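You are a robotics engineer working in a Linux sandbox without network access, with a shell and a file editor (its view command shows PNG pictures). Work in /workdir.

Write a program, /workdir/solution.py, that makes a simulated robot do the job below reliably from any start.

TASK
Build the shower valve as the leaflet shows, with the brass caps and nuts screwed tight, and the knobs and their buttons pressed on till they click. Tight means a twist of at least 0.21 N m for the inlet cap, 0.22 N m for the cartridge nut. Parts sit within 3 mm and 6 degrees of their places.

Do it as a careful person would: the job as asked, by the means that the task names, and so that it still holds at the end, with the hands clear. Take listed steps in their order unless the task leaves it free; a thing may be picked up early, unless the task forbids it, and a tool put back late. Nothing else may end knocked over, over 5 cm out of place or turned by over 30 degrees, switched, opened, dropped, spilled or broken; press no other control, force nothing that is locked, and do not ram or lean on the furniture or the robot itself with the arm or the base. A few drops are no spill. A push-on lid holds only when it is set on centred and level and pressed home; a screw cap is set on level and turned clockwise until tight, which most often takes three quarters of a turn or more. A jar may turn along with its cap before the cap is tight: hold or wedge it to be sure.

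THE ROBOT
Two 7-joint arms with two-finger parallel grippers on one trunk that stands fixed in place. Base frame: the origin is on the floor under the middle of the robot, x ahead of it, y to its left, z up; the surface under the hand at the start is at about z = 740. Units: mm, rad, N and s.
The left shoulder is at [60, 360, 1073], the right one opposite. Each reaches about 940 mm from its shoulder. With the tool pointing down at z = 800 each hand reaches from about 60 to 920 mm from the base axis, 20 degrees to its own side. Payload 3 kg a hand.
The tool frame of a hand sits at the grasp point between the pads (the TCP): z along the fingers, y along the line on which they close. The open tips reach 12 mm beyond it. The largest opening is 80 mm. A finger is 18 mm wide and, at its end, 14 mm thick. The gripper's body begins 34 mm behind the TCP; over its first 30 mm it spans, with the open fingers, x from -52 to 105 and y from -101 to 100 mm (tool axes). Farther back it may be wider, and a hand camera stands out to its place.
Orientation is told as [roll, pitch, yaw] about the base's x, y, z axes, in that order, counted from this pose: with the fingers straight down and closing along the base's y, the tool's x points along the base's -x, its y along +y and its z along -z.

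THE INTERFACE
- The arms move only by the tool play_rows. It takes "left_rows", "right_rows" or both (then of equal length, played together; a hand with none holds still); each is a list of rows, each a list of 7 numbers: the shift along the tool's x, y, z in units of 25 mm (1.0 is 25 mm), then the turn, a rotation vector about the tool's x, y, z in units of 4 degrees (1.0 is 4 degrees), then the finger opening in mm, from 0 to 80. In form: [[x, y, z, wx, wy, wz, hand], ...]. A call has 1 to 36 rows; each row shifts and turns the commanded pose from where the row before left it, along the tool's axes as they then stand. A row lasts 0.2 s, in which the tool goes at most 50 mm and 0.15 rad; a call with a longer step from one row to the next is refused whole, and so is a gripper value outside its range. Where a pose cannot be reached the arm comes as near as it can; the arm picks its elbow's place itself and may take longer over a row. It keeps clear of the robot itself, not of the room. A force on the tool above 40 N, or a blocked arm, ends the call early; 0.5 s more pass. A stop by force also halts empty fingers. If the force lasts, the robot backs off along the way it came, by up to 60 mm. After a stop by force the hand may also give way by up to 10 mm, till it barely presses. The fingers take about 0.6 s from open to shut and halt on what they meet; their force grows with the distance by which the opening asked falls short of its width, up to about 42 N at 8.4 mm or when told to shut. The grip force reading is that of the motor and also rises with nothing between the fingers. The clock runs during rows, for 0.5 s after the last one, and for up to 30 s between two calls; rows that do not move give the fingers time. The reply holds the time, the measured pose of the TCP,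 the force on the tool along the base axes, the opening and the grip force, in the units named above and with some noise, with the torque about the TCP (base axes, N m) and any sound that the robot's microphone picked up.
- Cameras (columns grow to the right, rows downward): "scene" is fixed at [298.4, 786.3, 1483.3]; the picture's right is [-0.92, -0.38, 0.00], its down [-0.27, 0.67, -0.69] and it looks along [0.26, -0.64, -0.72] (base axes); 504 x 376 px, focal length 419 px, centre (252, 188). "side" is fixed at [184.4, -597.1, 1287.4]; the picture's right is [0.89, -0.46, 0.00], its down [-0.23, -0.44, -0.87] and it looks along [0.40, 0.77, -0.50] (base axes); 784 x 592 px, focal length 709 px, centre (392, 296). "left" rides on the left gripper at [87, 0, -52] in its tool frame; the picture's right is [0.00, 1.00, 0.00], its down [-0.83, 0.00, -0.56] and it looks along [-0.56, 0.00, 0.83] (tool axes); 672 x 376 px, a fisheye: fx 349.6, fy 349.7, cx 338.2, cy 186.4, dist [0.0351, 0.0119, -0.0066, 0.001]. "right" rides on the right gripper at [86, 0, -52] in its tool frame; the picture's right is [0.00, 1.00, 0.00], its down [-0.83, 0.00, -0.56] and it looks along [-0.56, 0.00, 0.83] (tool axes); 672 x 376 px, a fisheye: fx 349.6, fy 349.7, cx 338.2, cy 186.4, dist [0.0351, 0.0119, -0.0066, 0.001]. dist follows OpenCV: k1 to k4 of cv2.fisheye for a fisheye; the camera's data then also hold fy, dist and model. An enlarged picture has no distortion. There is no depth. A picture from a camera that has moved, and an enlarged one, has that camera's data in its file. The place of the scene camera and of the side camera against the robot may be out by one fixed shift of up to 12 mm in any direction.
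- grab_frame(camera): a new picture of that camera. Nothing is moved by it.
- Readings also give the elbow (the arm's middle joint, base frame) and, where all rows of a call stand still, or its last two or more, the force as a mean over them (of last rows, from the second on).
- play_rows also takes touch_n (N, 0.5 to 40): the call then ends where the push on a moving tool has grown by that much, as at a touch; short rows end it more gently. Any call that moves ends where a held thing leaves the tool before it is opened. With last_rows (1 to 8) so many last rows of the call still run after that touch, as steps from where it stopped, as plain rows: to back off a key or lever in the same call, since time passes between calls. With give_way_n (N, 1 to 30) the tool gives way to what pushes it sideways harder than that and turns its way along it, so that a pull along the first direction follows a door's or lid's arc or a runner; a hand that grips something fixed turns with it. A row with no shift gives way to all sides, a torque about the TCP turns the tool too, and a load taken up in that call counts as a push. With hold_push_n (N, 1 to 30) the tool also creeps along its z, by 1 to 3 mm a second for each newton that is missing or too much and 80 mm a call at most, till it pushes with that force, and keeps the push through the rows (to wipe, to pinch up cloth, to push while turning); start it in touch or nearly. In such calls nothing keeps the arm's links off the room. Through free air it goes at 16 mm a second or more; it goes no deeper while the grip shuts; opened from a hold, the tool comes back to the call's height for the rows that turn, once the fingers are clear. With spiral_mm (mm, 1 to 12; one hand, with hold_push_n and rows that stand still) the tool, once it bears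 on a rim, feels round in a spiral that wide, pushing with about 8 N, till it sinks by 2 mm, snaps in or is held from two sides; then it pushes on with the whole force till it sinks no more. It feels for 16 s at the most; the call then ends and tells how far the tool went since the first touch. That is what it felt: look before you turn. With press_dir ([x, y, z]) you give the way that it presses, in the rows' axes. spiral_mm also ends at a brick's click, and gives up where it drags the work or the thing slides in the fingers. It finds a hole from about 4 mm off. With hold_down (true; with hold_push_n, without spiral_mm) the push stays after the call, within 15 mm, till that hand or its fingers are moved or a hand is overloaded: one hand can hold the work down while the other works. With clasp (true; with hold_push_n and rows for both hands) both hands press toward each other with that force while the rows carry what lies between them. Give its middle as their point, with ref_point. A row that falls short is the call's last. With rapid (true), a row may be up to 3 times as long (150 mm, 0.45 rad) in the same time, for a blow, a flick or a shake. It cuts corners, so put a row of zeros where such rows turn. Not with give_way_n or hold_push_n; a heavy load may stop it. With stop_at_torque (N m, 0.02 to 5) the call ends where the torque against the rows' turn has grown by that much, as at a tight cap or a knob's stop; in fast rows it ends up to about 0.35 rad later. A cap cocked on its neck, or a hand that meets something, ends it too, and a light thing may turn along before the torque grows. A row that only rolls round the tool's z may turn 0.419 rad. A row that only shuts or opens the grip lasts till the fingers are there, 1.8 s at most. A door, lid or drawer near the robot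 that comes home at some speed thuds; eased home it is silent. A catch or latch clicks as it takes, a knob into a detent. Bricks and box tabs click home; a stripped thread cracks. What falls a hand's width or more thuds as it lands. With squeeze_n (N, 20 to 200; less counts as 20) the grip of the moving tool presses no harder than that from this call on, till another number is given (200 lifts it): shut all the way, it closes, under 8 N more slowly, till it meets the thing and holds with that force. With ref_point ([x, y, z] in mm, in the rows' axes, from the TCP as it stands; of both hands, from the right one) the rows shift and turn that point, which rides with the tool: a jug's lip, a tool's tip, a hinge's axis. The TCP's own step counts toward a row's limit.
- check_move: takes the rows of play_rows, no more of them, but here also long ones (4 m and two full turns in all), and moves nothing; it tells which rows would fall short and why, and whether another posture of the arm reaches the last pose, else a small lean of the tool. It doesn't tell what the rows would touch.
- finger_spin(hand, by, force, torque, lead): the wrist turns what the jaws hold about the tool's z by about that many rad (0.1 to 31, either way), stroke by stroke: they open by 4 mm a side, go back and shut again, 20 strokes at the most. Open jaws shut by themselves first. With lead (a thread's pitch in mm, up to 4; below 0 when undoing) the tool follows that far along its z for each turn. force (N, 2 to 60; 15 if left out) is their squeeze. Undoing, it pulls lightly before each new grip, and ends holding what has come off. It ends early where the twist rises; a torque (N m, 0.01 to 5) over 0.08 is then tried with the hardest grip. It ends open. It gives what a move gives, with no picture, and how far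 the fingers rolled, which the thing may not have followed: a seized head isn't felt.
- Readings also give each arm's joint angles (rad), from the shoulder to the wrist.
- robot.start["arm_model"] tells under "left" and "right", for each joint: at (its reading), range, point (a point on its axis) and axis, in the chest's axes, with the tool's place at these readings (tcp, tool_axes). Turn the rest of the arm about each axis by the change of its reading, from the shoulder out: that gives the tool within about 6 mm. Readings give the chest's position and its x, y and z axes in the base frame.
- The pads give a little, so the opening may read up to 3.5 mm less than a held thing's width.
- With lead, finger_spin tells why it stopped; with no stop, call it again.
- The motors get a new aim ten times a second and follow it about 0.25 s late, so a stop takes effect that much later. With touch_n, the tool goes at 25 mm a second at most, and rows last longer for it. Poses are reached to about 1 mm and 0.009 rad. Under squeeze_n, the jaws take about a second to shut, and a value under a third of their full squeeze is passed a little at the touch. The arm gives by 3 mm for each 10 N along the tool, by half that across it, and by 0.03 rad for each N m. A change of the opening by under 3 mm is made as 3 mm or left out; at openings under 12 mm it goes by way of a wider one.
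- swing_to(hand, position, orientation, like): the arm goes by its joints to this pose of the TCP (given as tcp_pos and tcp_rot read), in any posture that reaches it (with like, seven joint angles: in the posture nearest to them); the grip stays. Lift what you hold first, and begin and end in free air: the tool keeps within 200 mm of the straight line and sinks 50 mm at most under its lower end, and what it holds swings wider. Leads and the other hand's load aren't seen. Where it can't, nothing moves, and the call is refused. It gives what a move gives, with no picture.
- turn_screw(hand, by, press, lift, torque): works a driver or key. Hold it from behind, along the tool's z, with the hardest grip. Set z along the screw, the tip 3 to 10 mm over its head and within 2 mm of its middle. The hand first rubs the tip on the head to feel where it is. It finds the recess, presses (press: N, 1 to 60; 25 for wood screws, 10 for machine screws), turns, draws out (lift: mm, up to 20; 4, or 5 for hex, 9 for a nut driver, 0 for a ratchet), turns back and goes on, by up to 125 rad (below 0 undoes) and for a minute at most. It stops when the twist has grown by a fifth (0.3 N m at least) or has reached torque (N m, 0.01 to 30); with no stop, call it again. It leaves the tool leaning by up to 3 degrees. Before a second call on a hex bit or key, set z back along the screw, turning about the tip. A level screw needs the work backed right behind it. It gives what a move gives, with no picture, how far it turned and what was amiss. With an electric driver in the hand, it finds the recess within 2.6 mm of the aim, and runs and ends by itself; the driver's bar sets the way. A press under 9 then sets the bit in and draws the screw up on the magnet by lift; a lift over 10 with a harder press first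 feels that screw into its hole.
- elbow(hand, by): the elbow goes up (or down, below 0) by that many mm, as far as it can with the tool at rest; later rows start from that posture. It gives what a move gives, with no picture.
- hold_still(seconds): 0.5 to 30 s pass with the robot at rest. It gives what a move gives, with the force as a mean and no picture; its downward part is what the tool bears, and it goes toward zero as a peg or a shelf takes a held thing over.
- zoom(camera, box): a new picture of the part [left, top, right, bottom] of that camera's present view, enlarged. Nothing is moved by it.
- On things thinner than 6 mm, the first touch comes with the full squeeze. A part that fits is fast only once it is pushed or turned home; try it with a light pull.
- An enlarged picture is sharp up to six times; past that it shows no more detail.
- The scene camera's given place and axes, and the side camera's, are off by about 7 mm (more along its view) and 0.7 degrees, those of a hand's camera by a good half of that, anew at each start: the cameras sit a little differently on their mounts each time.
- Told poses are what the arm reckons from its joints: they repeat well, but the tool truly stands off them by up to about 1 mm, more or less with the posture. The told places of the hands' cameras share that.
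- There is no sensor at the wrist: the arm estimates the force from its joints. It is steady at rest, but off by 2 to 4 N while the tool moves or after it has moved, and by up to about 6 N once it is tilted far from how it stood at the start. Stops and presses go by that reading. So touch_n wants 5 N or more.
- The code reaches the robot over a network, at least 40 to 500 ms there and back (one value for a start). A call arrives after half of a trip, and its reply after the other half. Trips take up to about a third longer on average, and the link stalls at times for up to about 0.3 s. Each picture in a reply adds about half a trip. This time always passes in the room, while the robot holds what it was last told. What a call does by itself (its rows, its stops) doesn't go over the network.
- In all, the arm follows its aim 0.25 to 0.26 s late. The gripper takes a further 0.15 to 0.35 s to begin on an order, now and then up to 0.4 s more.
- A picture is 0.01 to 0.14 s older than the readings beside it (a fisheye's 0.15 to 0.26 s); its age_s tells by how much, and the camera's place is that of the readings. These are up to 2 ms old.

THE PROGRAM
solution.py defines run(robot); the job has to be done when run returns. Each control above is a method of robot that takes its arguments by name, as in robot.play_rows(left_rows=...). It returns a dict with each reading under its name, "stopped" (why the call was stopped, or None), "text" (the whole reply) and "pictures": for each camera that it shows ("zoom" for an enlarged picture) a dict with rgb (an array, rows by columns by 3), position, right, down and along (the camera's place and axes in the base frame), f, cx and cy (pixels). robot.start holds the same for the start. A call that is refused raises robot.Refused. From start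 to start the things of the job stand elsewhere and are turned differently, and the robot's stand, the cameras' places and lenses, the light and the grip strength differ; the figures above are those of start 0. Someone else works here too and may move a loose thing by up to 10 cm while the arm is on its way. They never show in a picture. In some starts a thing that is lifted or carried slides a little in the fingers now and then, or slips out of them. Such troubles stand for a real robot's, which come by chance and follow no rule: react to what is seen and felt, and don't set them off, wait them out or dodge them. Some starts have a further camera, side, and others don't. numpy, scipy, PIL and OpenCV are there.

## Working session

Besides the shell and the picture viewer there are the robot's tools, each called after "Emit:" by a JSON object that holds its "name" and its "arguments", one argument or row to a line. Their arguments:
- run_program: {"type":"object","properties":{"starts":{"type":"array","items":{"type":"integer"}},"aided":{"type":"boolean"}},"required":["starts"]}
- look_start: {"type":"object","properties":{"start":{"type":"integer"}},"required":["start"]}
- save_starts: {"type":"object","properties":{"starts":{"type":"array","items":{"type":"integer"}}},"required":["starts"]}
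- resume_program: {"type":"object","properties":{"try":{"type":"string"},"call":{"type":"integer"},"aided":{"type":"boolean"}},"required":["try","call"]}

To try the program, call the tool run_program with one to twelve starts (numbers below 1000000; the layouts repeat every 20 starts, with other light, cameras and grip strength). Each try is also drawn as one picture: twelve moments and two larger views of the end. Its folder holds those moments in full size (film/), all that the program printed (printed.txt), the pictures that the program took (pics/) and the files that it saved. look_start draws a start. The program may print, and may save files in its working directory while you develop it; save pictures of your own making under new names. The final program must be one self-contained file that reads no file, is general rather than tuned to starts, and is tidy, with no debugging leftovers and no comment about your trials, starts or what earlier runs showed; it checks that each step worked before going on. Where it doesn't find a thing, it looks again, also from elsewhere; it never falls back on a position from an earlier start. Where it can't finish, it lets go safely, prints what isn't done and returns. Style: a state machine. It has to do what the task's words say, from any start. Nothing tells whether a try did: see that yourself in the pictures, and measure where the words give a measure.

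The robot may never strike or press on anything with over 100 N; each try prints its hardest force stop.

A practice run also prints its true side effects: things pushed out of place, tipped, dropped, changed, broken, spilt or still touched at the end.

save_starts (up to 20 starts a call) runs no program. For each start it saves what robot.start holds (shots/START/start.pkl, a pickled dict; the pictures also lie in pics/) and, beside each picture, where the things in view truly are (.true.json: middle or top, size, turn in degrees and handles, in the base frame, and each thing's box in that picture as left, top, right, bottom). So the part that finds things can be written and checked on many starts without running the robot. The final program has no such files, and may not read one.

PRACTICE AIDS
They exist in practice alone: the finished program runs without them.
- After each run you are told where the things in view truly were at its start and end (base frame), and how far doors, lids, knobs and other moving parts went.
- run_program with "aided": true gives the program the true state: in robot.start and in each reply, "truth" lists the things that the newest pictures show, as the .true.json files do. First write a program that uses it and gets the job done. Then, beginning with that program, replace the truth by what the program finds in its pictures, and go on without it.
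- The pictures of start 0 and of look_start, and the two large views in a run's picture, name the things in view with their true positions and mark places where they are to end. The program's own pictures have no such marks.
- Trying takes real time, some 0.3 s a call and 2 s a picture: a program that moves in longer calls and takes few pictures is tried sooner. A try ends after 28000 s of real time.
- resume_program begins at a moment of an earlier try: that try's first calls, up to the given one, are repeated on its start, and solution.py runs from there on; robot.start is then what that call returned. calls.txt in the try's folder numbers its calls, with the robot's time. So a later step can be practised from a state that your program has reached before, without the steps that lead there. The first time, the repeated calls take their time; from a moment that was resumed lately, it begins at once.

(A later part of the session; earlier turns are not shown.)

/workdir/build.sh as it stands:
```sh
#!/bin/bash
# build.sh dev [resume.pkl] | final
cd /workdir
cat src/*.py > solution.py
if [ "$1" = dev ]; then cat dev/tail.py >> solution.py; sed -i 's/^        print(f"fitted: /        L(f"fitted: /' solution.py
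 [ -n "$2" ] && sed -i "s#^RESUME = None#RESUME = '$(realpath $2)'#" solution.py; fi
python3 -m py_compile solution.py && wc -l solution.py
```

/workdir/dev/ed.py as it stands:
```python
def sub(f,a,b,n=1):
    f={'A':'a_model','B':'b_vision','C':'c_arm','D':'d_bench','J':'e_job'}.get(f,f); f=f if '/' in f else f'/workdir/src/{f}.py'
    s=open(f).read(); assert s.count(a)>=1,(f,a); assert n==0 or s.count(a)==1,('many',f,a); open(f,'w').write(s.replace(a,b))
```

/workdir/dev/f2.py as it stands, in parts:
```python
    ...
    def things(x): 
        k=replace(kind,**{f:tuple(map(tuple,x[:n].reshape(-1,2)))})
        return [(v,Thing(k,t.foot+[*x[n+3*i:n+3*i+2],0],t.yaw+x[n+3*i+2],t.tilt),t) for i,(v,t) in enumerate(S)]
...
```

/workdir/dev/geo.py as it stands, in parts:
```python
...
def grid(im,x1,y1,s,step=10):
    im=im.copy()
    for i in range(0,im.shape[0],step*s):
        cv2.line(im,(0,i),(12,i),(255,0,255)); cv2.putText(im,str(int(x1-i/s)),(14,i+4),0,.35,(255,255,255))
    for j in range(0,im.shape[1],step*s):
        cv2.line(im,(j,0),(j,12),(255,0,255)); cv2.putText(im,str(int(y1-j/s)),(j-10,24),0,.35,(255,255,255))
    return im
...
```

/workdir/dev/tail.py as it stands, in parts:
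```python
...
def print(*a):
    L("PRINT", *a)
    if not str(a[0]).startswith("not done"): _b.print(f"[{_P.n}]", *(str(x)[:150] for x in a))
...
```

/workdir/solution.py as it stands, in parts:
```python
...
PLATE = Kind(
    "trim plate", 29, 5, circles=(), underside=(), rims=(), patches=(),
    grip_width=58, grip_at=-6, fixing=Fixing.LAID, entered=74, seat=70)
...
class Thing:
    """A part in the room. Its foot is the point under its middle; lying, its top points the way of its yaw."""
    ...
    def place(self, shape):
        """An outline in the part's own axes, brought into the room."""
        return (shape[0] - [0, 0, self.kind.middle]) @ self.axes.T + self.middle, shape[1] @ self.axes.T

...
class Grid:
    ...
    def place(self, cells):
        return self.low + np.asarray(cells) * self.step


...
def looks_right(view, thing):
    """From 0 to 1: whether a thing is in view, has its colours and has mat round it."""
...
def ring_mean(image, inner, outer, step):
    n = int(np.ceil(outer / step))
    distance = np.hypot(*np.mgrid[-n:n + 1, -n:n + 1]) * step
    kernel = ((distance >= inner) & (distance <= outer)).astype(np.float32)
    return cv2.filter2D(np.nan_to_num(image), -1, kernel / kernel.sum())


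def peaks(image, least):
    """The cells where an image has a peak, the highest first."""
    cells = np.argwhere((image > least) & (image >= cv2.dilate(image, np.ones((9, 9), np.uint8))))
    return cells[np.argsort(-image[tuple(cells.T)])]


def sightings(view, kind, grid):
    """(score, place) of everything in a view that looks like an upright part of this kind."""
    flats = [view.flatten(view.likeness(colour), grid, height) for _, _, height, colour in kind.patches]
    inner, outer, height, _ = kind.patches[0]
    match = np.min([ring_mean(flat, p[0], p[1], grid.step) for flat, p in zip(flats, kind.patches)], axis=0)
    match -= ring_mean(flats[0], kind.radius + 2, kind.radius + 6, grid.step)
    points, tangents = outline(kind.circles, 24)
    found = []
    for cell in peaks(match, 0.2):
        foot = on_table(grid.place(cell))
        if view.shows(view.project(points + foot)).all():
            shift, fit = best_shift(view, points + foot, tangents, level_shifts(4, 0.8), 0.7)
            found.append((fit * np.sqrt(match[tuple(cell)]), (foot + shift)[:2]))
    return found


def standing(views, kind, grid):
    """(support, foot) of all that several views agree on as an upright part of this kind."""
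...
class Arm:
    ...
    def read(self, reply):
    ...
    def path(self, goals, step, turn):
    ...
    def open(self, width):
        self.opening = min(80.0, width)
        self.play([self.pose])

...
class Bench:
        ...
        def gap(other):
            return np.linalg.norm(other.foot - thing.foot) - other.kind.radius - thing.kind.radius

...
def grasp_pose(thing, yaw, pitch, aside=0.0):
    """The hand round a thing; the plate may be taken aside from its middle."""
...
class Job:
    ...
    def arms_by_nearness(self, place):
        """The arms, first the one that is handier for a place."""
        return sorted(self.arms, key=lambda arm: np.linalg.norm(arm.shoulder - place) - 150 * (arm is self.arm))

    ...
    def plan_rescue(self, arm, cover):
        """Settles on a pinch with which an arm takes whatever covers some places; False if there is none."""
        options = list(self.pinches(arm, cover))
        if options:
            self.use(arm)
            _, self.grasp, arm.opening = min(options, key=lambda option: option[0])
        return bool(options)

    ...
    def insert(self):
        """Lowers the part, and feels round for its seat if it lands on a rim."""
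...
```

```bash
cd /workdir && sed -n 1,360p src/e_job.py
```

```text
# ---------------------------------------------------------------- the job

AREA = Grid((190, -720), (980, 760), 2.0)
STATIONS = [(310, 460), (450, 540), (610, 540), (760, 540), (760, 320), (610, 320), (450, 320), (290, 290),
            (290, 100), (450, 100), (610, 100), (750, 100)]     # of the left hand; the right one's are opposite
SURVEY_HEIGHT = 1060.0
LEAN_UP, LEAN_DOWN = 0.9, -0.58                                 # the hand's steepest pitches at the table
LEANS = (0.0, 0.26, -0.26, 0.55, LEAN_DOWN, LEAN_UP)
SAG = 15.0                                                      # how much lower a part may hang once it has slid
LEAD = 1.5                                                      # of the threads
TRIES = 14                                                      # setbacks that one step may have


class State(Enum):
    SURVEY = auto()
    CALIBRATE = auto()
    CHOOSE = auto()
    SEARCH_NEAR = auto()
    SEARCH_VALVE = auto()
    SEARCH_ALL = auto()
    EXAMINE = auto()
    SIGHT = auto()
    PICK = auto()
    RESCUE = auto()
    SET_ASIDE = auto()
    CARRY = auto()
    INSERT = auto()
    PRESS = auto()
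    SCREW = auto()
    CHECK = auto()
    RETAKE = auto()
    RECOVER = auto()
    FINISH = auto()
    DONE = auto()


def off_table(pose):
    """A pose, raised if need be so that the finger tips clear the table."""
    return pose.at_height(max(pose.position[2], TABLE + 1.5 + TIP * np.cos(pose.pitch) + 9 * abs(np.sin(pose.pitch))))


def by_its_ends(thing, yaw):
    return thing.tilt == LYING and abs(np.sin(yaw - thing.yaw)) > 0.7


def grasp_pose(thing, yaw, pitch, aside=0.0):
    """The hand round a thing; the plate may be taken aside from its middle."""
    kind = thing.kind
    pads = thing.foot + [0, 0, kind.grip_at + 5] if thing.tilt == UPRIGHT else thing.middle
    if by_its_ends(thing, yaw):
        pads = pads + (kind.height / 2 - kind.middle) * thing.axes[:, 2]
    return off_table(Pose.placing(np.array([-aside, 0, TIP - 5]), pads, yaw, pitch))


def gaze_pose(point, yaw, pitch=0.0):
    return Pose.placing(GAZE, point, yaw, pitch)


def gaze_point(thing, yaw):
    """Where to look so that a thing is wholly in the picture."""
    return thing.middle + (50 if thing.kind is PLATE else 25 * (thing.tilt == LYING)) * Pose(thing.foot, yaw).axes[:, 0]


def grip_width(thing, yaw):
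    if thing.tilt == LYING:
        return thing.kind.height if by_its_ends(thing, yaw) else 2 * thing.kind.radius
    return thing.kind.grip_width


def jaw_gap(thing, yaw):
    return min(80.0, grip_width(thing, yaw) + 14)


def rights(thing, yaw, pitch):
    """Whether swinging the hand from this grasp to its other steepest pitch turns a tipped thing towards upright."""
    if thing.tilt == LYING:
        return pitch == {1: LEAN_UP, -1: LEAN_DOWN}.get(round(np.cos(yaw - thing.yaw)))
    return thing.tilt == INVERTED and pitch in (LEAN_UP, LEAN_DOWN)


class Job:
    """The state machine. Each state is a method that does its work and returns the next state."""

    def __init__(self, robot):
        self.arms = [Arm(robot, "left"), Arm(robot, "right")]
        self.bench = Bench()
        self.views = {}         # of the first survey, for each arm
        self.suspects = []      # what may be a part that was not found standing upright
        self.thing = None       # the part that is being fetched, as it stood when it was taken
        self.grasp = None
        self.begin_step()

    def begin_step(self):
        self.seat = None        # where the part has to go, as the working arm saw it
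        self.taken = False      # the part has been lifted and not put down again
        self.entered = False    # it has gone into its seat
        self.tight = False
        self.foot = None        # the height at which it was last felt on its seat
        self.in_hand = None     # the grip's width and the part's place in the picture when it was taken
        self.lost_at = None     # where it was last known to be
        self.backdrop = None    # an arm and its picture of the valve before the part was brought
        self.ruled_out = []     # what was taken for it, and turned out to be something else
        self.failed_grasps = []
        self.slides = 0
        self.retakes = 0
        self.setbacks = 0

    def run(self):
        state = State.SURVEY
        while state is not State.DONE:
            try:
                state = getattr(self, state.name.lower())()
            except (Setback, self.arm.robot.Refused) as trouble:
                print(f"{state.name}: {trouble}")
                self.setbacks += 5 if isinstance(trouble, Collision) else 1
                if state is State.FINISH:
                    break
                state = State.RECOVER if self.setbacks <= TRIES + 3 else State.FINISH
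        for kind, port in LEAFLET[len(self.bench.fitted):]:
            print(f"not done: {kind.name} on {port}")

    @property
    def kind(self):
        return LEAFLET[len(self.bench.fitted)][0]

    @property
    def port(self):
        return LEAFLET[len(self.bench.fitted)][1]

    @property
    def hold(self):
        """The middle of the held part in tool axes."""
        return self.grasp.axes.T @ (self.thing.middle - self.grasp.position)

    @property
    def holding(self):
        return self.taken and self.arm.opening == 0 and self.arm.width > 5

    def grips(self, thing, yaw):
        """Whether the grip is as wide as it has to be round a thing."""
        return -4.5 - 6 * (thing.tilt != UPRIGHT) < self.arm.width - grip_width(thing, yaw) < 1.5

    def foot_height(self):
        return self.arm.measured.position[2] - self.tcp_height(0)

    def tcp_height(self, foot):
        return TABLE + foot + self.kind.middle + self.hold[2]

    def missing(self):
        """The kinds that are still needed and whose place is not known."""
        kinds = [kind for kind, _ in LEAFLET[len(self.bench.fitted):]]
        for thing in self.bench.loose + [self.thing] * self.taken:
            kinds.remove(thing.kind)
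        return kinds

    def arms_by_nearness(self, place):
        """The arms, first the one that is handier for a place."""
        return sorted(self.arms, key=lambda arm: np.linalg.norm(arm.shoulder - place) - 150 * (arm is self.arm))

    def use(self, arm):
        """Makes an arm the working one and gets the other out of its way."""
        if arm is not self.arm:
            self.seat = None
        for other in self.arms:
            if other is not arm and other.pose is not other.home:
                self.arm = other
                other.rise()
                other.swing(other.home)
        self.arm = arm
        if arm.pose is arm.home:
            arm.swing(arm.ready)

    # -------- finding things

    def overlook(self, arm, places):
        """Wide pictures from those of the places that the arm reaches; it keeps out of the room beside the robot."""
        self.use(arm)
        views = []
        for x, y in places:
            pose = Pose(np.array([x, np.clip(y, -x - 150, x + 150), SURVEY_HEIGHT]), 0.0)
            if arm.reaches(*arm.way_to(pose)):
                arm.travel(pose, rest=2)
                views.append(arm.look_wide())
        return views

    def overlook_all(self):
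        return {arm: self.overlook(arm, [(x, y * arm.sign) for x, y in STATIONS]) for arm in self.arms}

    def survey(self):
        self.views = self.overlook_all()
        for arm, views in self.views.items():
            arm.mat = mat_colour(views)
            for view in views:
                view.mat = arm.mat
        if not self.bench.survey_valve(sum(self.views.values(), []), AREA):
            raise Setback("the valve is not to be seen")
        return State.CALIBRATE

    def calibrate(self):
        """Each camera looks at the valve from all sides, which tells how it sits on its mount."""
        bench, found = self.bench, []
        for arm in reversed(self.arms):
            self.use(arm)
            point = bench.valve + turn_z(bench.valve_yaw) @ [-15, 35 * arm.sign, 35]
            views = list(self.views[arm])
            for turn, yaw in enumerate(np.linspace(*arm.yaw_range(point), 7)):
                pose = gaze_pose(point, yaw).raised(90 * (turn % 3 == 1))
                if arm.reaches(*arm.way_to(pose)):
                    arm.travel(pose, rest=2)
                    views.append(arm.look(point, 70))
            arm.mount, valve, yaw, share = calibrate(views, bench.valve, bench.valve_yaw)
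            if share < 0.3:
                raise Setback(f"the {arm.side} camera's pictures do not fit the valve")
            found.append([*valve, yaw])
        bench.valve, bench.valve_yaw = np.mean(found, axis=0)[:3], np.mean(found, axis=0)[3]
        views, self.views = sum(self.views.values(), []), {}
        bench.survey_table(views, AREA)
        bench.survey_parts(views, AREA, self.missing())
        self.suspects = bench.suspects(views, AREA, self.missing())
        return State.CHOOSE

    def take_stock(self, views):
        """Looks for the parts afresh in some wide pictures. One at a new place counts only once it is examined."""
        bench, known = self.bench, self.bench.loose
        if views:
            bench.forget(views)
            bench.survey_parts(views, AREA, self.missing(), self.ruled_out)
            moved = [thing for thing in bench.loose if thing.kind is not PLATE and not thing.resembles(known)]
            bench.loose = [thing for thing in bench.loose if thing not in moved]
            self.suspects = moved + bench.suspects(views, AREA, self.missing(), self.ruled_out)

    def search_near(self):
        """Looks for the part round the place where it last was."""
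        place, self.lost_at = self.lost_at, None
        stations = [(np.clip(place[0] + ahead, 270, 750), place[1] + aside)
                    for ahead, aside in ((-130, 0), (-40, 60), (50, 0), (-40, -60))]
        self.take_stock(self.overlook(self.arms_by_nearness(place)[0], stations))
        return State.CHOOSE

    def overview(self):
        """A wide picture of the valve round the present port, always taken from the same place."""
        arm = self.arm
        arm.opening = 80.0
        self.hover(self.bench.port(self.port, 160) + [0, 55 * arm.sign, 0], self.bench.valve_yaw - arm.sign * np.pi / 2)
        return arm.look_wide()

    def pinches(self, arm, cover):
        """(cost, pose, opening) of the ways to take whatever covers some places, each as deep as the valve allows."""
        kind, middle = self.kind, cover.mean(axis=0)
        low, high = arm.yaw_range(middle)
        yaws = self.bench.valve_yaw + np.arange(-24, 25) * np.pi / 12
        for yaw, aside in product(yaws[(yaws > low) & (yaws < high)], (0, -4, 4, -8, 8)):
            near, far = np.percentile(cover @ turn_z(yaw), (2, 98), axis=0)
            width = np.clip(far[1] - near[1], min(kind.height, 2 * kind.radius), 64)
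            level = Pose(turn_z(yaw) @ ((near + far) / 2 + [aside, 0, TIP]), yaw)
            failures = sum(abs(failed.yaw - yaw) < 0.4 for _, failed in self.failed_grasps)
            for lift in range(-18, int(kind.middle), 3):
                pose = off_table(level.raised(lift))
                if all(self.bench.clearance(pose, width + extra) > 2.5 for extra in (-3, 16)):
                    if arm.leeway(pose, pose.at_height(TRAVEL)) > 6:
                        yield max(lift, -9) + abs(aside) / 2 + width / 4 + 6 * failures, pose, width + 16
                    break

    def plan_rescue(self, arm, cover):
        """Settles on a pinch with which an arm takes whatever covers some places; False if there is none."""
        options = list(self.pinches(arm, cover))
        if options:
            self.use(arm)
            _, self.grasp, arm.opening = min(options, key=lambda option: option[0])
        return bool(options)

    def search_valve(self):
        """Looks whether the part has come to lie on the valve."""
        if self.backdrop is not None:
            arm, before = self.backdrop
            self.use(arm)
            cover = self.bench.intruder(before, self.overview(), self.kind)
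            if cover is not None and self.plan_rescue(arm, cover):
                return State.RESCUE
        return State.SEARCH_ALL

    def search_all(self):
        self.take_stock(sum(self.overlook_all().values(), []))
        self.ruled_out, self.setbacks = [], self.setbacks + 3
        return State.CHOOSE

    def examine(self):
        """Takes a close look at the next suspect."""
        guess = self.suspects.pop(0)
        if guess.kind in self.missing() and self.bench.has_room(guess):
            for arm in self.arms_by_nearness(guess.foot):
                for yaw in np.mean(arm.yaw_range(guess.foot)) + np.array([0.8, -0.8, 2.3, -2.3]) * arm.sign:
                    point = guess.middle + 25 * Pose(guess.middle, yaw).axes[:, 0]
                    if self.lookout(arm, point, yaw):
                        self.use(arm)
                        self.hover(point, yaw)
                        thing = recognise(arm.look(guess.middle, guess.kind.height / 2 + 28), guess)
                        if thing and self.bench.has_room(thing):
                            self.bench.loose.append(thing)
                        else:
                            self.ruled_out.append(guess)
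                        return State.CHOOSE
        return State.CHOOSE

    def lookout(self, arm, point, yaw):
        """The pose with the least lean from which an arm can look down on a point; None if there is none."""
        poses = (gaze_pose(point, yaw, pitch) for pitch in (0.0, 0.26, -0.26, 0.52))
        return next((pose for pose in poses
                     if arm.leeway(pose, pose.at_height(TRAVEL)) > 3 and self.bench.clearance(pose, 80) > 10), None)

    def hover(self, point, yaw):
        pose = self.lookout(self.arm, point, yaw)
        if pose is None:
            raise Setback("the place cannot be looked at")
        self.arm.travel(pose, rest=2)

    # -------- planning

    def seat_yaw(self, arm):
        """A screwed part starts with the wrist wound back; all else is held across the valve."""
        if self.kind.fixing is Fixing.SCREWED:
            return arm.yaw_range(self.bench.port(self.port))[1]
        return self.bench.valve_yaw - arm.sign * np.pi / 2

    def serves(self, arm):
        """Whether an arm can fit the present part."""
        seat, yaw = self.bench.port(self.port, self.kind.seat), self.seat_yaw(arm)
        poses = gaze_pose(seat + [0, 0, 30], yaw), Pose(seat + [0, 0, TIP + self.kind.grip_at], yaw)
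        return arm.leeway(*poses) > 8

    def advances(self, thing, arm, pose):
        """Whether a grasp gets a thing to its seat or nearer upright, rather than only to a better spot."""
        if thing.tilt == UPRIGHT:
            return pose.pitch == 0 and self.serves(arm)
        return rights(thing, pose.yaw, pose.pitch)

    def awkwardness(self, thing, arm, pose):
        """The cost of having the hand round a thing in this pose; infinite where it cannot be."""
        leeway = arm.leeway(pose, pose.raised(100), pose.at_height(TRAVEL))
        if leeway < 6 or not self.bench.spares(arm, pose):
            return np.inf
        gap = self.bench.clearance(pose, jaw_gap(thing, pose.yaw), thing)
        failures = sum(other is arm and failed.pitch == pose.pitch and abs(failed.yaw - pose.yaw) < 0.6
                       for other, failed in self.failed_grasps)
        strain = max(0, 100 - leeway) / 50 + 4 * arm.lean(pose)[1]
        return max(0, 14 - gap) ** 2 / 6 + strain + 3 * failures if gap > 2.5 else np.inf

    def grasps(self, thing, detours=True):
        """(cost, arm, pose) of the ways to take a thing; without detours, only those that advance the job."""
        period = np.pi if thing.kind is PLATE else np.pi / 2 if thing.tilt == LYING else np.pi / 12
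        yaws = thing.yaw + (np.pi / 2 if thing.kind is PLATE else 0) + period * np.arange(-48, 49)
        holds = list(product([0.0], range(-69, 70, 23)) if thing.kind is PLATE else product(LEANS, [0]))
        for arm in self.arms:
            low, high = arm.yaw_range(thing.foot)
            for (pitch, aside), yaw in product(holds, yaws[(yaws > low) & (yaws < high)]):
                pose = grasp_pose(thing, yaw, pitch, aside)
                detour = 0 if self.advances(thing, arm, pose) else 10 + 8 * abs(pitch)
```

```bash
cd /workdir && sed -n 360,700p src/e_job.py
```

```text
                detour = 0 if self.advances(thing, arm, pose) else 10 + 8 * abs(pitch)
                cost = self.awkwardness(thing, arm, pose) if detours or not detour else np.inf
                if cost < np.inf and self.lookout(arm, gaze_point(thing, yaw), yaw):
                    yield cost + detour + abs(aside) / 5, arm, pose

    def goes_to_seat(self):
        """Whether the chosen grasp is the one with which the present part is fitted."""
        thing = self.thing
        return thing.kind is self.kind and thing.tilt == UPRIGHT and self.advances(thing, self.arm, self.grasp)

    def plan_grasp(self, things, near):
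        """Settles on an arm, one of the things and a grasp, the nearer to a point the better; False if there is none."""
        options = [(cost + 0.2 * abs(pose.yaw - self.seat_yaw(arm)) + 0.3 * (arm is not self.arm)
                    + np.linalg.norm(thing.foot - near) / 150 + np.linalg.norm(arm.shoulder - near) / 200, arm, thing, pose)
                   for thing in things for cost, arm, pose in self.grasps(thing)]
        for _, arm, thing, pose in sorted(options, key=lambda option: option[0])[:30]:
            self.use(arm)
            if arm.reaches(*arm.way_to(pose)):
                self.thing, self.grasp = thing, pose
                return True
        return False

    def choose(self):
        """Goes for the next part, or first for a neighbour that is in the hand's way."""
        bench = self.bench
        if len(bench.fitted) == len(LEAFLET) or self.setbacks > TRIES:
            return State.FINISH
        if self.suspects:
            return State.EXAMINE
        if self.missing() and self.lost_at is not None:
            return State.SEARCH_NEAR
        if self.kind in self.missing():
            return State.SEARCH_VALVE
        things = [thing for thing in bench.loose if thing.kind is self.kind]
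        if self.plan_grasp(things, bench.port(self.port)):
            return State.SIGHT if self.goes_to_seat() and self.seat is None else State.PICK
        if any(self.plan_grasp([other], other.foot) for thing in things for other in bench.neighbours(thing)):
            return State.PICK
        bench.loose.remove(things[0])
        cover = on_table(things[0].hull(), things[0].middle[2] - TABLE)
        if self.kind is not PLATE and any(self.plan_rescue(arm, cover) for arm in self.arms_by_nearness(things[0].foot)):
            return State.RESCUE
        raise Setback(f"no hand can get at the {self.kind.name}")

    # -------- fetching a part

    def seat_outline(self, view):
        """The edges that tell where the present part has to go."""
        bench, kind = self.bench, self.kind
        if kind in (RED_BUTTON, BLUE_BUTTON):
            return placed(part_outline(BLACK_KNOB), bench.port(self.port, BLACK_KNOB.seat))
        if kind in (PLATE, STOP_RING, BLACK_KNOB, CHROME_KNOB):
            names = ("TEMP", "FLOW") if kind is PLATE else (self.port,)
            return joined([placed(outline(SLEEVE.circles[:2]), bench.port(name, SLEEVE.seat)) for name in names])
        bare = [name for name in LABEL_HALF if all(port != name for _, port in bench.fitted)]
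        return placed(valve_edges(view, bench.valve, bench.valve_yaw, bare), bench.valve, bench.valve_yaw)

    def sight(self):
        """Looks at the seat with the hand turned as it will be when it fits the part."""
        arm, kind = self.arm, self.kind
        seat, yaw = self.bench.port(self.port, kind.seat), self.seat_yaw(arm)
        self.backdrop = self.backdrop or (arm, self.overview())
        arm.opening = 80.0
        self.hover(seat + (40 * Pose(seat, yaw).axes[:, 0] if kind is PLATE else 0), yaw)
        view = arm.look(seat, 32 if kind.seat > 75 else 62)
        shift, share = match(view, self.seat_outline(view), 3)
        if share < 0.3:
            raise Setback(f"the seat of the {kind.name} is not to be seen")
        self.seat = seat + shift
        return State.PICK

    def held_state(self):
        """The width of the grip, and how well the held part fits the picture at each 0.2 mm of a shift down it."""
        arm = self.arm
        turn = arm.measured_axes @ self.grasp.axes.T
        points, tangents = self.thing.place(part_outline(self.kind))
        points, tangents = (points - self.grasp.position) @ turn.T + arm.measured.position, tangents @ turn.T
        view = arm.look(points.mean(axis=0), self.kind.radius + 14)
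        shown, shifts = view.shows(view.project(points)), level_shifts(6, 0.2)
        fits = shift_scores(view, points[shown], tangents[shown], shifts[abs(shifts[:, 0]) < 1.1] @ view.axes.T, 0.2)
        return arm.width, fits.reshape(-1, 11).max(axis=1)

    def inspect(self):
        """Takes a close look at the chosen part and fits the grasp to how it really stands."""
        arm, expected, kind = self.arm, self.thing, self.thing.kind
        self.hover(gaze_point(expected, self.grasp.yaw), self.grasp.yaw)
        thing = recognise(arm.look(expected.middle, 130 if kind is PLATE else kind.height / 2 + 28), expected)
        self.bench.loose.remove(expected)
        self.lost_at = expected.foot
        if thing is None:
            self.ruled_out.append(expected)
            raise Setback(f"the {kind.name} is not where it was")
        aside = -self.hold[0] if kind is PLATE else 0.0
        self.thing, self.grasp = thing, grasp_pose(thing, self.grasp.yaw + thing.yaw - expected.yaw, self.grasp.pitch, aside)
        if thing.tilt != expected.tilt or abs(thing.yaw - expected.yaw) > 0.5 or np.isinf(
                self.awkwardness(thing, arm, self.grasp)):
            self.bench.loose.append(thing)
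            raise Setback(f"the {kind.name} has to be taken in another way")

    def pick(self):
        arm, kind = self.arm, self.thing.kind
        arm.opening = jaw_gap(self.thing, self.grasp.yaw)
        self.failed_grasps.append((arm, self.grasp))
        self.inspect()
        thing, planned = self.thing, self.grasp
        arm.move(planned.at_height(arm.pose.position[2]), planned.raised(70))
        if arm.feel_down(planned.position[2], 0, step=4):
            raise Setback(f"the hand met something on its way to the {kind.name}")
        arm.shut()
        if not self.grips(thing, planned.yaw):
            arm.open(jaw_gap(thing, planned.yaw))
            raise Setback(f"the fingers did not find the {kind.name}")
        self.failed_grasps, self.ruled_out = [], []
        self.taken, self.grasp, across = True, replace(planned, position=arm.measured.position), planned.axes[:, 1]
        thing.foot = thing.foot + across * (across @ (self.grasp.position - planned.position))
        if not self.goes_to_seat():
            return State.SET_ASIDE
        self.in_hand = self.held_state()
        return State.CARRY

    def rescue(self):
        """Takes the part off the valve or out of a tight place, to put it where it can be seen and taken well."""
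        arm, kind = self.arm, self.kind
        self.failed_grasps.append((arm, self.grasp))
        self.lost_at = self.grasp.position
        arm.travel(self.grasp.at_height(TRAVEL))
        arm.feel_down(self.grasp.position[2], 0)
        arm.shut(24)
        if arm.width < min(kind.height, kind.grip_width) - 4:
            arm.open(kind.grip_width)
            raise Setback(f"the fingers did not find the {kind.name}")
        self.taken, self.grasp, self.ruled_out = True, arm.measured, []
        self.thing = Thing(kind, self.grasp.position - [0, 0, TIP + SAG])
        return State.SET_ASIDE

    def way_with_part(self, goal):
        """A way for the held part, round other things if it can and no higher over them than is safe."""
        arm = self.arm
        vias = (replace(goal, position=on_table(place, 50))
                for place in self.bench.bypasses(arm.pose.position, goal.position, self.thing.kind.radius + 15))
        via = next((via for via in vias if arm.leeway(via) > 10), goal)
        way = [arm.pose] + arm.path(arm.way_across(arm.pose, via)[1:] + arm.way_across(via, goal)[1:], 22.0, 0.13)
        load = (np.vstack([self.thing.hull(), self.thing.foot]) - self.grasp.position) @ self.grasp.axes
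        return self.bench.skim(arm, way, load, 75 if self.missing() else 11) + [goal]

    def bring(self, way):
        self.arm.move(*way, step=42.0, turn=0.135, rest=2)

    def lay_down(self, spot, yaw):
        """The pose that puts the held part on a spot, turned towards upright if it can be, and how it then stands."""
        thing, pitch = self.thing, self.grasp.pitch
        after = Thing(thing.kind, spot, thing.yaw + yaw - self.grasp.yaw, thing.tilt)
        if rights(thing, self.grasp.yaw, pitch):
            after = Thing(thing.kind, spot, yaw + np.pi * (pitch == LEAN_DOWN), thing.tilt - LYING)
            pitch = LEAN_UP + LEAN_DOWN - pitch
        return off_table(Pose.placing(self.hold, after.middle, yaw, pitch)), after

    def places_aside(self):
        """(pose, thing) for the places where the held part can be put down and well be taken again."""
        arm, kind = self.arm, self.thing.kind
        halfway = (arm.pose.position + self.bench.port(self.port)) / 2
        for spot in self.bench.free_spots(halfway, 135 if kind is PLATE else kind.radius + 45):
            options = [self.lay_down(spot, yaw) for yaw in np.linspace(*arm.yaw_range(spot), 13)]
            costs = [self.awkwardness(after, arm, pose) + 0.4 * abs(pose.yaw - arm.pose.yaw) for pose, after in options]
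            for cost, (pose, after) in sorted(zip(costs, options), key=lambda option: option[0])[:3]:
                if cost < 5 and arm.leeway(*arm.path(arm.way_across(arm.pose, pose)[1:], 80.0, 0.3)) > 3:
                    if any(cost < 5 for cost, _, _ in self.grasps(after, detours=False)):
                        yield pose, after
                        break

    def set_aside(self):
        """Puts the held part on a free spot, or else back where it stood; the plate belongs on its blocks."""
        arm = self.arm
        back = [(self.grasp, self.thing)] * int(self.thing.foot[2] < TABLE + 20)
        for pose, after in chain(back * (self.thing.kind is PLATE), islice(self.places_aside(), 20), back):
            way = self.way_with_part(pose.raised(16))
            if arm.reaches(*way[3::4], pose, pose.at_height(TRAVEL)):
                break
        else:
            raise Setback("there is no free spot on the table")
        self.bring(way)
        arm.feel_down(pose.position[2], SAG + 8)
        arm.open(max(arm.width, grip_width(after, pose.yaw)) + 18)
        self.taken, self.setbacks = False, self.setbacks + 0.25
        self.failed_grasps += [(arm, pose)] * (after is self.thing)
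        self.bench.loose.append(after)
        arm.rise()
        return State.CHOOSE

    # -------- fitting it

    def carry(self):
        above = Pose.placing(self.hold, self.seat, self.seat_yaw(self.arm))
        self.bring(self.way_with_part(above.at_height(self.tcp_height(self.bench.stack_top(self.port) + 6))))
        (width, fits), (first_width, first_fits) = self.held_state(), self.in_hand
        steady = abs(fits.argmax() - first_fits.argmax()) < 5 or np.corrcoef(fits, first_fits)[0, 1] > 0.7
        if abs(width - first_width) > 1.5 or not steady and self.slides < 3:
            self.slides, self.grasp = self.slides + 1, self.grasp.raised(SAG)
            raise Setback(f"the {self.kind.name} has slid in the fingers")
        return State.INSERT

    def insert(self):
        """Lowers the part, and feels round for its seat if it lands on a rim."""
        arm, kind = self.arm, self.kind
        arm.feel_down(self.tcp_height(kind.seat), 3)
        for width in (3, 5):
            centred = np.hypot(*(arm.measured.position + arm.measured_axes @ self.hold - self.seat)[:2]) < 4
            if self.foot_height() > kind.entered and centred and self.grips(self.thing, 0):
                arm.spiral(width, 10)
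                arm.feel_down(self.tcp_height(kind.seat), 3)
        if self.foot_height() > kind.entered:
            raise Setback(f"the {kind.name} does not go in")
        self.entered = True
        if kind.fixing is Fixing.LAID and self.foot_height() < kind.seat + 1.5:
            return State.CHECK
        return State.SCREW if kind.fixing is Fixing.SCREWED else State.PRESS

    def is_home(self, foot):
        fixed = {Fixing.CLICKED: "snap" in self.arm.sounds or "click" in self.arm.sounds, Fixing.SCREWED: self.tight}
        return fixed.get(self.kind.fixing, True) and abs(foot - self.kind.seat) < 1.8

    def press(self):
        """Twisting keeps a round part from jamming in its bore; a knob or a button goes on straight."""
        kind = self.kind
        twist = 0.0 if kind.fixing is Fixing.CLICKED or kind is PLATE else 0.3
        for force in (10,) if kind.fixing is Fixing.LAID else (14, 24, 30, 30, 30):
            self.arm.push(force, twist)
            if not self.holding or force == 30 and self.is_home(self.foot_height()):
                break
        return State.CHECK

    def wind_back(self, yaw, squeeze):
        """Lets go of a screwed part, turns back and takes it anew."""
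        arm, kind = self.arm, self.kind
        held_at = arm.measured.at_height(max(arm.measured.position[2], self.tcp_height(kind.seat))).position
        arm.release(kind.grip_width + 9)
        arm.roll(arm.pose.yaw - yaw, 0.41)
        arm.move(replace(arm.pose, position=arm.pose.position + (held_at - arm.measured.position) * [0.6, 0.6, 1]))
        arm.open(kind.grip_width + 2)
        arm.shut(squeeze)

    def tighten(self):
        """Turns on slowly with the hardest grip; returns whether the part held against the twist that is asked."""
        arm = self.arm
        low, high = arm.yaw_range(self.seat)
        for twist, angle in ((0.25, 0.5), (0.38, 0.8), (0.25, 0.4)):
            self.wind_back((low + high) / 2, 200)
            stop = arm.roll(angle, 0.04, LEAD, stop_at_torque=twist)
            if twist < 0.3 and "torque" not in (stop or ""):
                return False
        return True

    def screw(self):
        arm = self.arm
        low, high = arm.yaw_range(self.seat)
        if self.tight:      # yet not home: it is cocked, and is undone first
            self.tight = False
            self.wind_back(low, 200)
            arm.roll(low - high, 0.2, LEAD, stop_at_torque=0.8)
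        arm.roll(arm.pose.yaw - low, 0.2, hold_push_n=7, stop_at_torque=0.3)
        for stroke in range(8):
            self.wind_back(high, 24)
            stop = arm.roll(high - low, 0.3, LEAD, stop_at_torque=0.25)
            if (stop or stroke >= 3) and self.tighten():
                self.tight = True
                return State.CHECK
        raise Setback(f"the {self.kind.name} does not get tight")

    def check(self):
        """Lets go and feels for the part's top; a part that is pressed on gets more force till it is home."""
        arm, kind = self.arm, self.kind
        top = TABLE + kind.seat + kind.height + TIP
        start = top + 12 + max(0.0, self.foot_height() - kind.seat)
        arm.release(kind.grip_width + 9)
        arm.move(arm.pose.at_height(start), step=15)
        arm.move(Pose(np.array([*self.seat[:2], start]), arm.pose.yaw if self.entered else self.seat_yaw(arm)))
        arm.open(kind.straddle)
        pressed = self.entered and kind.fixing in (Fixing.PRESSED, Fixing.CLICKED)
        for force in (TOUCH, 20, 30, 38) if pressed else (TOUCH, 12):
            arm.feel_down(top, 5 + 0.4 * force, force)
            self.foot = arm.measured.position[2] - top + kind.seat
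            if self.is_home(self.foot) or self.foot < kind.seat - 1.8:
                break
        arm.rise()
        if self.is_home(self.foot):
            print(f"fitted: {kind.name} on {self.port}")
            self.bench.fitted.append((kind, self.port))
            arm.sounds = ""
            self.begin_step()
            return State.CHOOSE
        if not kind.seat < self.foot < kind.entered or self.retakes == 3:
            self.taken, self.entered, self.tight, self.retakes = False, False, False, 0
            self.lost_at = self.seat if self.foot < kind.seat else None
            raise Setback(f"the {kind.name} is not on its seat")
        print(f"the {kind.name} is not home yet, {self.foot - kind.seat:.1f} mm over its seat")
        self.retakes += 1
        return State.RETAKE

    def retake(self):
        """Takes hold again of a part that is in its seat without being home."""
        arm, kind = self.arm, self.kind
        self.thing = Thing(kind, on_table(self.seat, self.foot), self.bench.valve_yaw)
        self.grasp = grasp_pose(self.thing, self.seat_yaw(arm), 0.0)
        self.entered, arm.opening = True, jaw_gap(self.thing, self.grasp.yaw)
        arm.travel(self.grasp.raised(kind.height + 4))
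        if arm.feel_down(self.grasp.position[2], 0):
            raise Setback(f"the hand met something beside the {kind.name}")
        arm.open(kind.grip_width + 2)
        arm.shut()
        if not self.grips(self.thing, 0):
            raise Setback(f"the fingers did not find the {kind.name} on its seat")
        return State.INSERT

    # -------- setbacks and the end

    def recover(self):
        arm = self.arm
        if self.holding and not self.entered:
            self.seat = None
            return State.SET_ASIDE
        if self.taken and self.thing.kind is self.kind and self.seat is not None:
            if np.hypot(*(arm.measured.position - self.seat)[:2]) < 40:
                return State.CHECK
        if self.taken:
            self.taken, self.lost_at = False, arm.measured.position
        arm.rise()
        return State.SURVEY if self.bench.table is None else State.CHOOSE

    def finish(self):
        arm = self.arm
        if self.holding:
            arm.feel_down(TABLE + TIP + 2, 0)
            arm.release(arm.width + 9)
        arm.rise()
        arm.swing(arm.home)
        return State.DONE


def run(robot):
    Job(robot).run()
```

```bash
cd /workdir && grep -n '.\{121,\}' src/*.py; python3 - <<'E'
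import ast,re,collections
s=open('solution.py').read()
t=ast.parse(s)
names=set()
for n in ast.walk(t):
    if isinstance(n,(ast.FunctionDef,ast.ClassDef)): names.add(n.name)
    if isinstance(n,ast.Name) and isinstance(n.ctx,ast.Store): names.add(n.id)
    if isinstance(n,ast.Attribute) and isinstance(n.ctx,ast.Store): names.add(n.attr)
    if isinstance(n,ast.alias): names.add(n.asname or n.name)
for n in sorted(names):
    c=len(re.findall(r'\b'+re.escape(n)+r'\b',s))
    if c<2: print('once',n)
# unused locals
for f in ast.walk(t):
    if isinstance(f,ast.FunctionDef):
        st={n.id for n in ast.walk(f) if isinstance(n,ast.Name) and isinstance(n.ctx,ast.Store)}|{a.arg for a in f.args.args}
        ld={n.id for n in ast.walk(f) if isinstance(n,ast.Name) and isinstance(n.ctx,ast.Load)}
        u=st-ld-{'_','self'}
        if u: print(f.name,u)
E
sed -n 285,322p src/b_vision.py
```

```text
src/a_model.py:75:    "chrome sleeve", 25, 40, circles=((22.0, 38.6), (20.6, 40), (5.25, 40)), underside=((25, 0.5), (21, 0), (19.6, 1.6)),
src/a_model.py:194:                  for z in np.linspace(heights[0] + 0.5, heights[-1] - 0.5, 16) for side in np.array([1, -1]) / np.hypot(x, y)]
src/b_vision.py:17:        self.lens = np.array([[picture["f"], 0, picture["cx"] - 0.5], [0, picture["f"], picture["cy"] - 0.5], [0, 0, 1]])
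src/b_vision.py:168:    return max(((scores[i] * looks_right(view, thing), thing) for i, thing in zip(best, things)), key=lambda fit: fit[0])
src/c_arm.py:10:GAZE = CAMERA_AT + 200 * np.array([-np.sin(0.227), 0, np.cos(0.227)])   # a thing here is seen almost from straight above
src/c_arm.py:121:        """How far, in mm, these poses leave the joints from their ends and the hand from the trunk and the parked arm."""
src/d_bench.py:135:        room = cv2.distanceTransform(np.pad(mat > 0.3, 1).astype(np.uint8), cv2.DIST_L2, 5)[1:-1:14, 1:-1:14] * grid.step
src/d_bench.py:146:        return sorted((other for other in self.loose if other is not thing and other.kind is not PLATE and gap(other) < 40),
src/d_bench.py:156:        """Places to go by between two others; first those whose way is short and leads over bare mat, not over things."""
src/d_bench.py:180:        found = [(support, Thing(kind, foot)) for kind in dict.fromkeys(small) for support, foot in standing(views, kind, grid)]
src/d_bench.py:224:            cover = cells[np.linalg.norm(cells[:, :2] - grid.place(peak), axis=1) < np.hypot(kind.radius, kind.middle) + 3]
src/e_job.py:371:        """Settles on an arm, one of the things and a grasp, the nearer to a point the better; False if there is none."""
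src/e_job.py:373:                    + np.linalg.norm(thing.foot - near) / 150 + np.linalg.norm(arm.shoulder - near) / 200, arm, thing, pose)
src/e_job.py:400:        if self.kind is not PLATE and any(self.plan_rescue(arm, cover) for arm in self.arms_by_nearness(things[0].foot)):
src/e_job.py:453:        self.thing, self.grasp = thing, grasp_pose(thing, self.grasp.yaw + thing.yaw - expected.yaw, self.grasp.pitch, aside)
once carry
once choose
once examine
once finish
once insert
once pick
once press
once recover
once rescue
once retake
once screw
once search_all
once search_near
once search_valve
once set_aside
sightings {'inner', 'outer'}


def find_bar(image, grid, half):
    """Middle and turn of the blob that is most like a bar with these half sizes along x and y."""
    mask = cv2.morphologyEx((image > 0.5).astype(np.uint8), cv2.MORPH_OPEN, np.ones((3, 3), np.uint8))
    best, misfit = None, 25.0
    for contour in cv2.findContours(mask, cv2.RETR_EXTERNAL, cv2.CHAIN_APPROX_SIMPLE)[0]:
        corners = grid.place(cv2.boxPoints(cv2.minAreaRect(contour))[:, ::-1])
        short, long = sorted((corners[1] - corners[0], corners[2] - corners[1]), key=np.linalg.norm)
        error = abs(np.linalg.norm(short) / 2 - half[0]) + abs(np.linalg.norm(long) / 2 - half[1]) / 2
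        if error < misfit:
            long = long * np.sign(long[1])
            best, misfit = (corners.mean(axis=0), np.arctan2(-long[0], long[1])), error
    return best


def find_board(covered, grid):
    """The straight front edge of the largest wide patch of covered cells: its middle, normal and half length."""
    _, labels, stats, _ = cv2.connectedComponentsWithStats(cv2.erode(covered, np.ones((1, 31), np.uint8)))
    wide = [i for i, stat in enumerate(stats) if i and stat[cv2.CC_STAT_WIDTH] * grid.step > 240]
    if not wide:
        return None
    core = labels == max(wide, key=lambda i: stats[i, cv2.CC_STAT_AREA])
    board = cv2.dilate(core.astype(np.uint8), np.ones((21, 31), np.uint8)) & covered
    columns = np.flatnonzero(board.any(axis=0))
    xs, ys = grid.place(np.column_stack([board.argmax(axis=0)[columns], columns])).T
    slope = theilslopes(xs, ys)[0]
    offset = np.median(xs - slope * ys)
    ys = ys[xs < offset + slope * ys + 6]
    middle, length = (ys.min() + ys.max()) / 2, np.hypot(1, slope)
    return np.array([offset + slope * middle, middle]), np.array([1, -slope]) / length, length * np.ptp(ys) / 2 + 10


def valve_edges(view, valve, yaw, open_ports):
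    """Which points of the valve's outline a view shows; the body hides the labels from behind."""
    shape = valve_outline(open_ports)
    points = placed(shape, valve, yaw)[0]
    rays = (view.position - points) @ turn_z(yaw)
```

```bash
cd /workdir && cp -r src dev/src_v10 && cat dev/ed.py && python3 - <<'E'
import sys; sys.path.insert(0,'dev')
from ed import sub
sub('A','''    "chrome sleeve", 25, 40, circles=((22.0, 38.6), (20.6, 40), (5.25, 40)), underside=((25, 0.5), (21, 0), (19.6, 1.6)),
''','''    "chrome sleeve", 25, 40, circles=((22.0, 38.6), (20.6, 40), (5.25, 40)),
    underside=((25, 0.5), (21, 0), (19.6, 1.6)),
''')
sub('A','''                  for z in np.linspace(heights[0] + 0.5, heights[-1] - 0.5, 16) for side in np.array([1, -1]) / np.hypot(x, y)]
''','''                  for z in np.linspace(heights[0] + 0.5, heights[-1] - 0.5, 16)
                  for side in np.array([1, -1]) / np.hypot(x, y)]
''')
sub('B','''        self.lens = np.array([[picture["f"], 0, picture["cx"] - 0.5], [0, picture["f"], picture["cy"] - 0.5], [0, 0, 1]])
''','''        f, column, row = picture["f"], picture["cx"] - 0.5, picture["cy"] - 0.5
        self.lens = np.array([[f, 0, column], [0, f, row], [0, 0, 1]])
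''')
sub('B','''    return max(((scores[i] * looks_right(view, thing), thing) for i, thing in zip(best, things)), key=lambda fit: fit[0])
''','''    fits = [(scores[i] * looks_right(view, thing), thing) for i, thing in zip(best, things)]
    return max(fits, key=lambda fit: fit[0])
''')
sub('B','''    inner, outer, height, _ = kind.patches[0]
    match = np.min([ring_mean(flat, p[0], p[1], grid.step) for flat, p in zip(flats, kind.patches)], axis=0)
    match -= ring_mean(flats[0], kind.radius + 2, kind.radius + 6, grid.step)
''','''    alike = np.min([ring_mean(flat, p[0], p[1], grid.step) for flat, p in zip(flats, kind.patches)], axis=0)
    alike -= ring_mean(flats[0], kind.radius + 2, kind.radius + 6, grid.step)
''')
sub('B','for cell in peaks(match, 0.2):','for cell in peaks(alike, 0.2):')
sub('B','np.sqrt(match[tuple(cell)])','np.sqrt(alike[tuple(cell)])')
sub('C','''   # a thing here is seen almost from straight above''','''   # seen almost from straight above''')
sub('C','''"""How far, in mm, these poses leave the joints from their ends and the hand from the trunk and the parked arm."""''','''"""How far, in mm, poses keep the joints from their ends and the hand from the trunk and the parked arm."""''')
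sub('D','''        room = cv2.distanceTransform(np.pad(mat > 0.3, 1).astype(np.uint8), cv2.DIST_L2, 5)[1:-1:14, 1:-1:14] * grid.step
''','''        bare = np.pad(mat > 0.3, 1).astype(np.uint8)
        room = cv2.distanceTransform(bare, cv2.DIST_L2, 5)[1:-1:14, 1:-1:14] * grid.step
''')
sub('D','''        return sorted((other for other in self.loose if other is not thing and other.kind is not PLATE and gap(other) < 40),
                      key=gap)
''','''        small = [other for other in self.loose if other is not thing and other.kind is not PLATE]
        return sorted((other for other in small if gap(other) < 40), key=gap)
''')
sub('D','''"""Places to go by between two others; first those whose way is short and leads over bare mat, not over things."""''','''"""Places to go by between two others; first those whose way is short and leads over bare mat."""''')
sub('D','''        found = [(support, Thing(kind, foot)) for kind in dict.fromkeys(small) for support, foot in standing(views, kind, grid)]
''','''        found = [(support, Thing(kind, foot))
                 for kind in dict.fromkeys(small) for support, foot in standing(views, kind, grid)]
''')
sub('D','''            cover = cells[np.linalg.norm(cells[:, :2] - grid.place(peak), axis=1) < np.hypot(kind.radius, kind.middle) + 3]
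''','''            apart = np.linalg.norm(cells[:, :2] - grid.place(peak), axis=1)
            cover = cells[apart < np.hypot(kind.radius, kind.middle) + 3]
''')
sub('J','''"""Settles on an arm, one of the things and a grasp, the nearer to a point the better; False if there is none."""''','''"""Settles on an arm, a thing and a grasp, the nearer to a point the better; False if there is none."""''')
sub('J','''                    + np.linalg.norm(thing.foot - near) / 150 + np.linalg.norm(arm.shoulder - near) / 200, arm, thing, pose)
''','''                    + np.linalg.norm(thing.foot - near) / 150 + np.linalg.norm(arm.shoulder - near) / 200,
                    arm, thing, pose)
''')
sub('J','''        if self.kind is not PLATE and any(self.plan_rescue(arm, cover) for arm in self.arms_by_nearness(things[0].foot)):
''','''        arms = self.arms_by_nearness(things[0].foot)
        if self.kind is not PLATE and any(self.plan_rescue(arm, cover) for arm in arms):
''')
sub('J','''        self.thing, self.grasp = thing, grasp_pose(thing, self.grasp.yaw + thing.yaw - expected.yaw, self.grasp.pitch, aside)
''','''        yaw = self.grasp.yaw + thing.yaw - expected.yaw
        self.thing, self.grasp = thing, grasp_pose(thing, yaw, self.grasp.pitch, aside)
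''')
sub('J','''TRIES = 14                                                      # setbacks that one step may have
''','''TRIES = 14                                                      # setbacks that one step may have
UNREADABLE = (ValueError, IndexError, cv2.error)                # what a fit raises when a picture shows too little
''')
sub('J','except (Setback, self.arm.robot.Refused) as trouble:','except (Setback, self.arm.robot.Refused, *UNREADABLE) as trouble:')
E
./build.sh final; grep -n '.\{121,\}' solution.py; cat dev/tail.py | head -80
```

```text
def sub(f,a,b,n=1):
    f={'A':'a_model','B':'b_vision','C':'c_arm','D':'d_bench','J':'e_job'}.get(f,f); f=f if '/' in f else f'/workdir/src/{f}.py'
    s=open(f).read(); assert s.count(a)>=1,(f,a); assert n==0 or s.count(a)==1,('many',f,a); open(f,'w').write(s.replace(a,b))
1801 solution.py


# ======== dev logging (not part of the final program)
import time as _time, pickle as _pickle, builtins as _b, traceback as _tb
np.set_printoptions(precision=2, suppress=True, linewidth=220)
_LOG = open("log.txt", "w", buffering=1)
def L(*a): _b.print(*a, file=_LOG)
def print(*a):
    L("PRINT", *a)
    if not str(a[0]).startswith("not done"): _b.print(f"[{_P.n}]", *(str(x)[:150] for x in a))
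class _P:
    n = 0; clock = 0; job = None; truth = []
class _Proxy:
    def __init__(s, r): s._r = r; s.start = r.start; s.Refused = r.Refused
    def __getattr__(s, name):
        f = getattr(s._r, name)
        def g(**k):
            _P.n += 1
            r = f(**k); _P.clock = r.get("clock", _P.clock); _P.last = r
            if name == "check_move":
                if "fall short" in r["text"]: L(f"  {_P.n} check_move short", r["text"][:150])
            elif name == "zoom":
                _P.truth = r.get("truth", []); a = _P.job.arm
                L(f"  {_P.n} zoom {k['box']} tcp={a.measured.position} cmd-meas={a.pose.position - a.measured.position}")
            else:
                h = k.get("hand") or ("left" if "left_rows" in k else "right")
                o = {a: b for a, b in k.items() if not a.endswith("_rows") and a not in ("like", "hand")}
                extra = [l for l in r["text"].split("\n") if (not l.startswith(("left", "right", "chest", "clock")) or "out of reach" in l) and "topped" not in l and "stops so far" not in l]
                L(f"  {_P.n} t={r['clock']} {name[:5]} {h[0]} n={len(k.get(h + '_rows', []))} {o} p={r[h + '_tcp_pos']} r={r[h + '_tcp_rot']} F={r[h + '_wrist_force']} Tz={r[h + '_ft_torque'][2]} w={r[h + '_grip_width']} g={r[h + '_grasp_force']} q={[round(x, 1) for x in r[h + '_joint angles']]}", (r["stopped"] or "").replace("the force on the tool changed by as much as was asked", "TOUCH").split("; the comm")[0].replace("stopped in ", "")[:170], extra or "")
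            return r
        return g
def _near(name, p):
    T = [t for t in _P.truth if t["name"] == name]
    if not T: return None
    t = min(T, key=lambda t: np.hypot(t["centre"][0] - p[0], t["centre"][1] - p[1]))
    return np.array(t["centre"]) - p, t["tilt"], t["yaw"], t["foot_top_z"]
def _wrap(name, show):
    f = globals()[name]
    def g(*a, **k):
        r = f(*a, **k); L("   ", name, *show(r, *a)); return r
    globals()[name] = g
_wrap("calibrate", lambda r, v, *a: (len(v), r[0][:3], r[0][3:] * 1000, r[1], r[2] * 1000, r[3]))
_wrap("match", lambda r, *a: r)
_wrap("recognise", lambda r, v, e, *a: (e.kind.name, r and (r.foot, round(r.yaw, 2), round(r.tilt, 1)), "truth-found", _near(e.kind.name, (r or e).middle)))
_held = Job.held_state
def _h(s):
    r = _held(s); c = s.arm.measured.position + s.arm.measured_axes @ s.grasp.axes.T @ (s.thing.middle - s.grasp.position)
    L("    held", s.kind.name, np.array([r[0], r[1].argmax() * 0.2 - 6, r[1].max()]), "truth-exp", _near(s.kind.name, c)); return r
Job.held_state = _h
_zoom = Arm.zoom
def _z(s, box):
    v = _zoom(s, box)
    _pickle.dump(dict(tcp=s.measured.position, side=s.side, mount=s.mount, mat=s.mat, truth=_P.truth, state=_P.state, step=len(_P.job.bench.fitted), thing=_P.job.thing and (_P.job.thing.kind.name, _P.job.thing.foot, _P.job.thing.yaw, _P.job.thing.tilt), axes=s.measured_axes, cam={k: x for k, x in _P.last["pictures"]["zoom"].items() if k != "rgb"}), open(f"z{_P.n:04d}.pkl", "wb"))
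    return v
Arm.zoom = _z
def _state(name):
    f = getattr(Job, name)
    def g(s):
        _P.state = name; L(name.upper(), len(s.bench.fitted), "call", _P.n); t = _time.process_time()
        _pickle.dump((name, s.bench.valve, s.bench.valve_yaw, s.bench.board, s.bench.table, s.bench.rest and (s.bench.rest.foot, s.bench.rest.yaw), [(x.kind.name, x.foot, x.yaw, x.tilt) for x in s.bench.loose], len(s.bench.fitted), [(a.mount, a.mat) for a in s.arms], s.lost_at), open(f"s{_P.n:04d}.pkl", "wb")) if name == "choose" else None
        r = f(s)
        if name in ("calibrate", "search_near", "search_all"): L("    loose", "missing", [k.name for k in s.missing()], [(x.kind.name[:9], x.foot[:2].round()) for x in s.bench.loose])
        if name == "choose" and r in (State.PICK, State.SIGHT): L("    ", s.thing.kind.name, s.arm.side, s.thing.foot, "yaw %.2f pitch %.2f" % (s.grasp.yaw, s.grasp.pitch), "gap %.0f" % s.bench.clearance(s.grasp, jaw_gap(s.thing, s.grasp.yaw), s.thing), "cpu %.1f" % (_time.process_time() - t))
        if name in ("calibrate", "search_near", "search_all") and s.suspects: L("    suspects", [(x.kind.name[:9], x.foot[:2].round()) for x in s.suspects])
        if name == "search_valve" and r is State.RESCUE: L("    rescue at", (s.grasp.position - [0, 0, TIP] - s.bench.port(s.port)), "yaw %.2f opening %.0f" % (s.grasp.yaw, s.arm.opening), "truth-found", _near(s.kind.name, s.grasp.position - [0, 0, TIP]))
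        return r
    setattr(Job, name, g)
for _s in State:
    if _s is not State.DONE: _state(_s.name.lower())
RESUME = None
def run(robot):
    px = _Proxy(robot)
    if RESUME:
        _lens = _pickle.load(open(RESUME.rsplit("/", 1)[0] + "/lens.pkl", "rb"))
        px.start = dict(robot.start, pictures=_lens)
    _pickle.dump({h: {k: v for k, v in px.start["pictures"][h].items() if k != "rgb"} for h in ("left", "right")}, open("lens.pkl", "wb"))
    job = _P.job = Job(px)
    if RESUME:
        K = {k.name: k for k, _ in LEAFLET}; K["other"] = CHECK_VALVE; b = job.bench
        _, b.valve, b.valve_yaw, b.board, b.table, rest, loose, n, cal, job.lost_at = _pickle.load(open(RESUME, "rb"))
```

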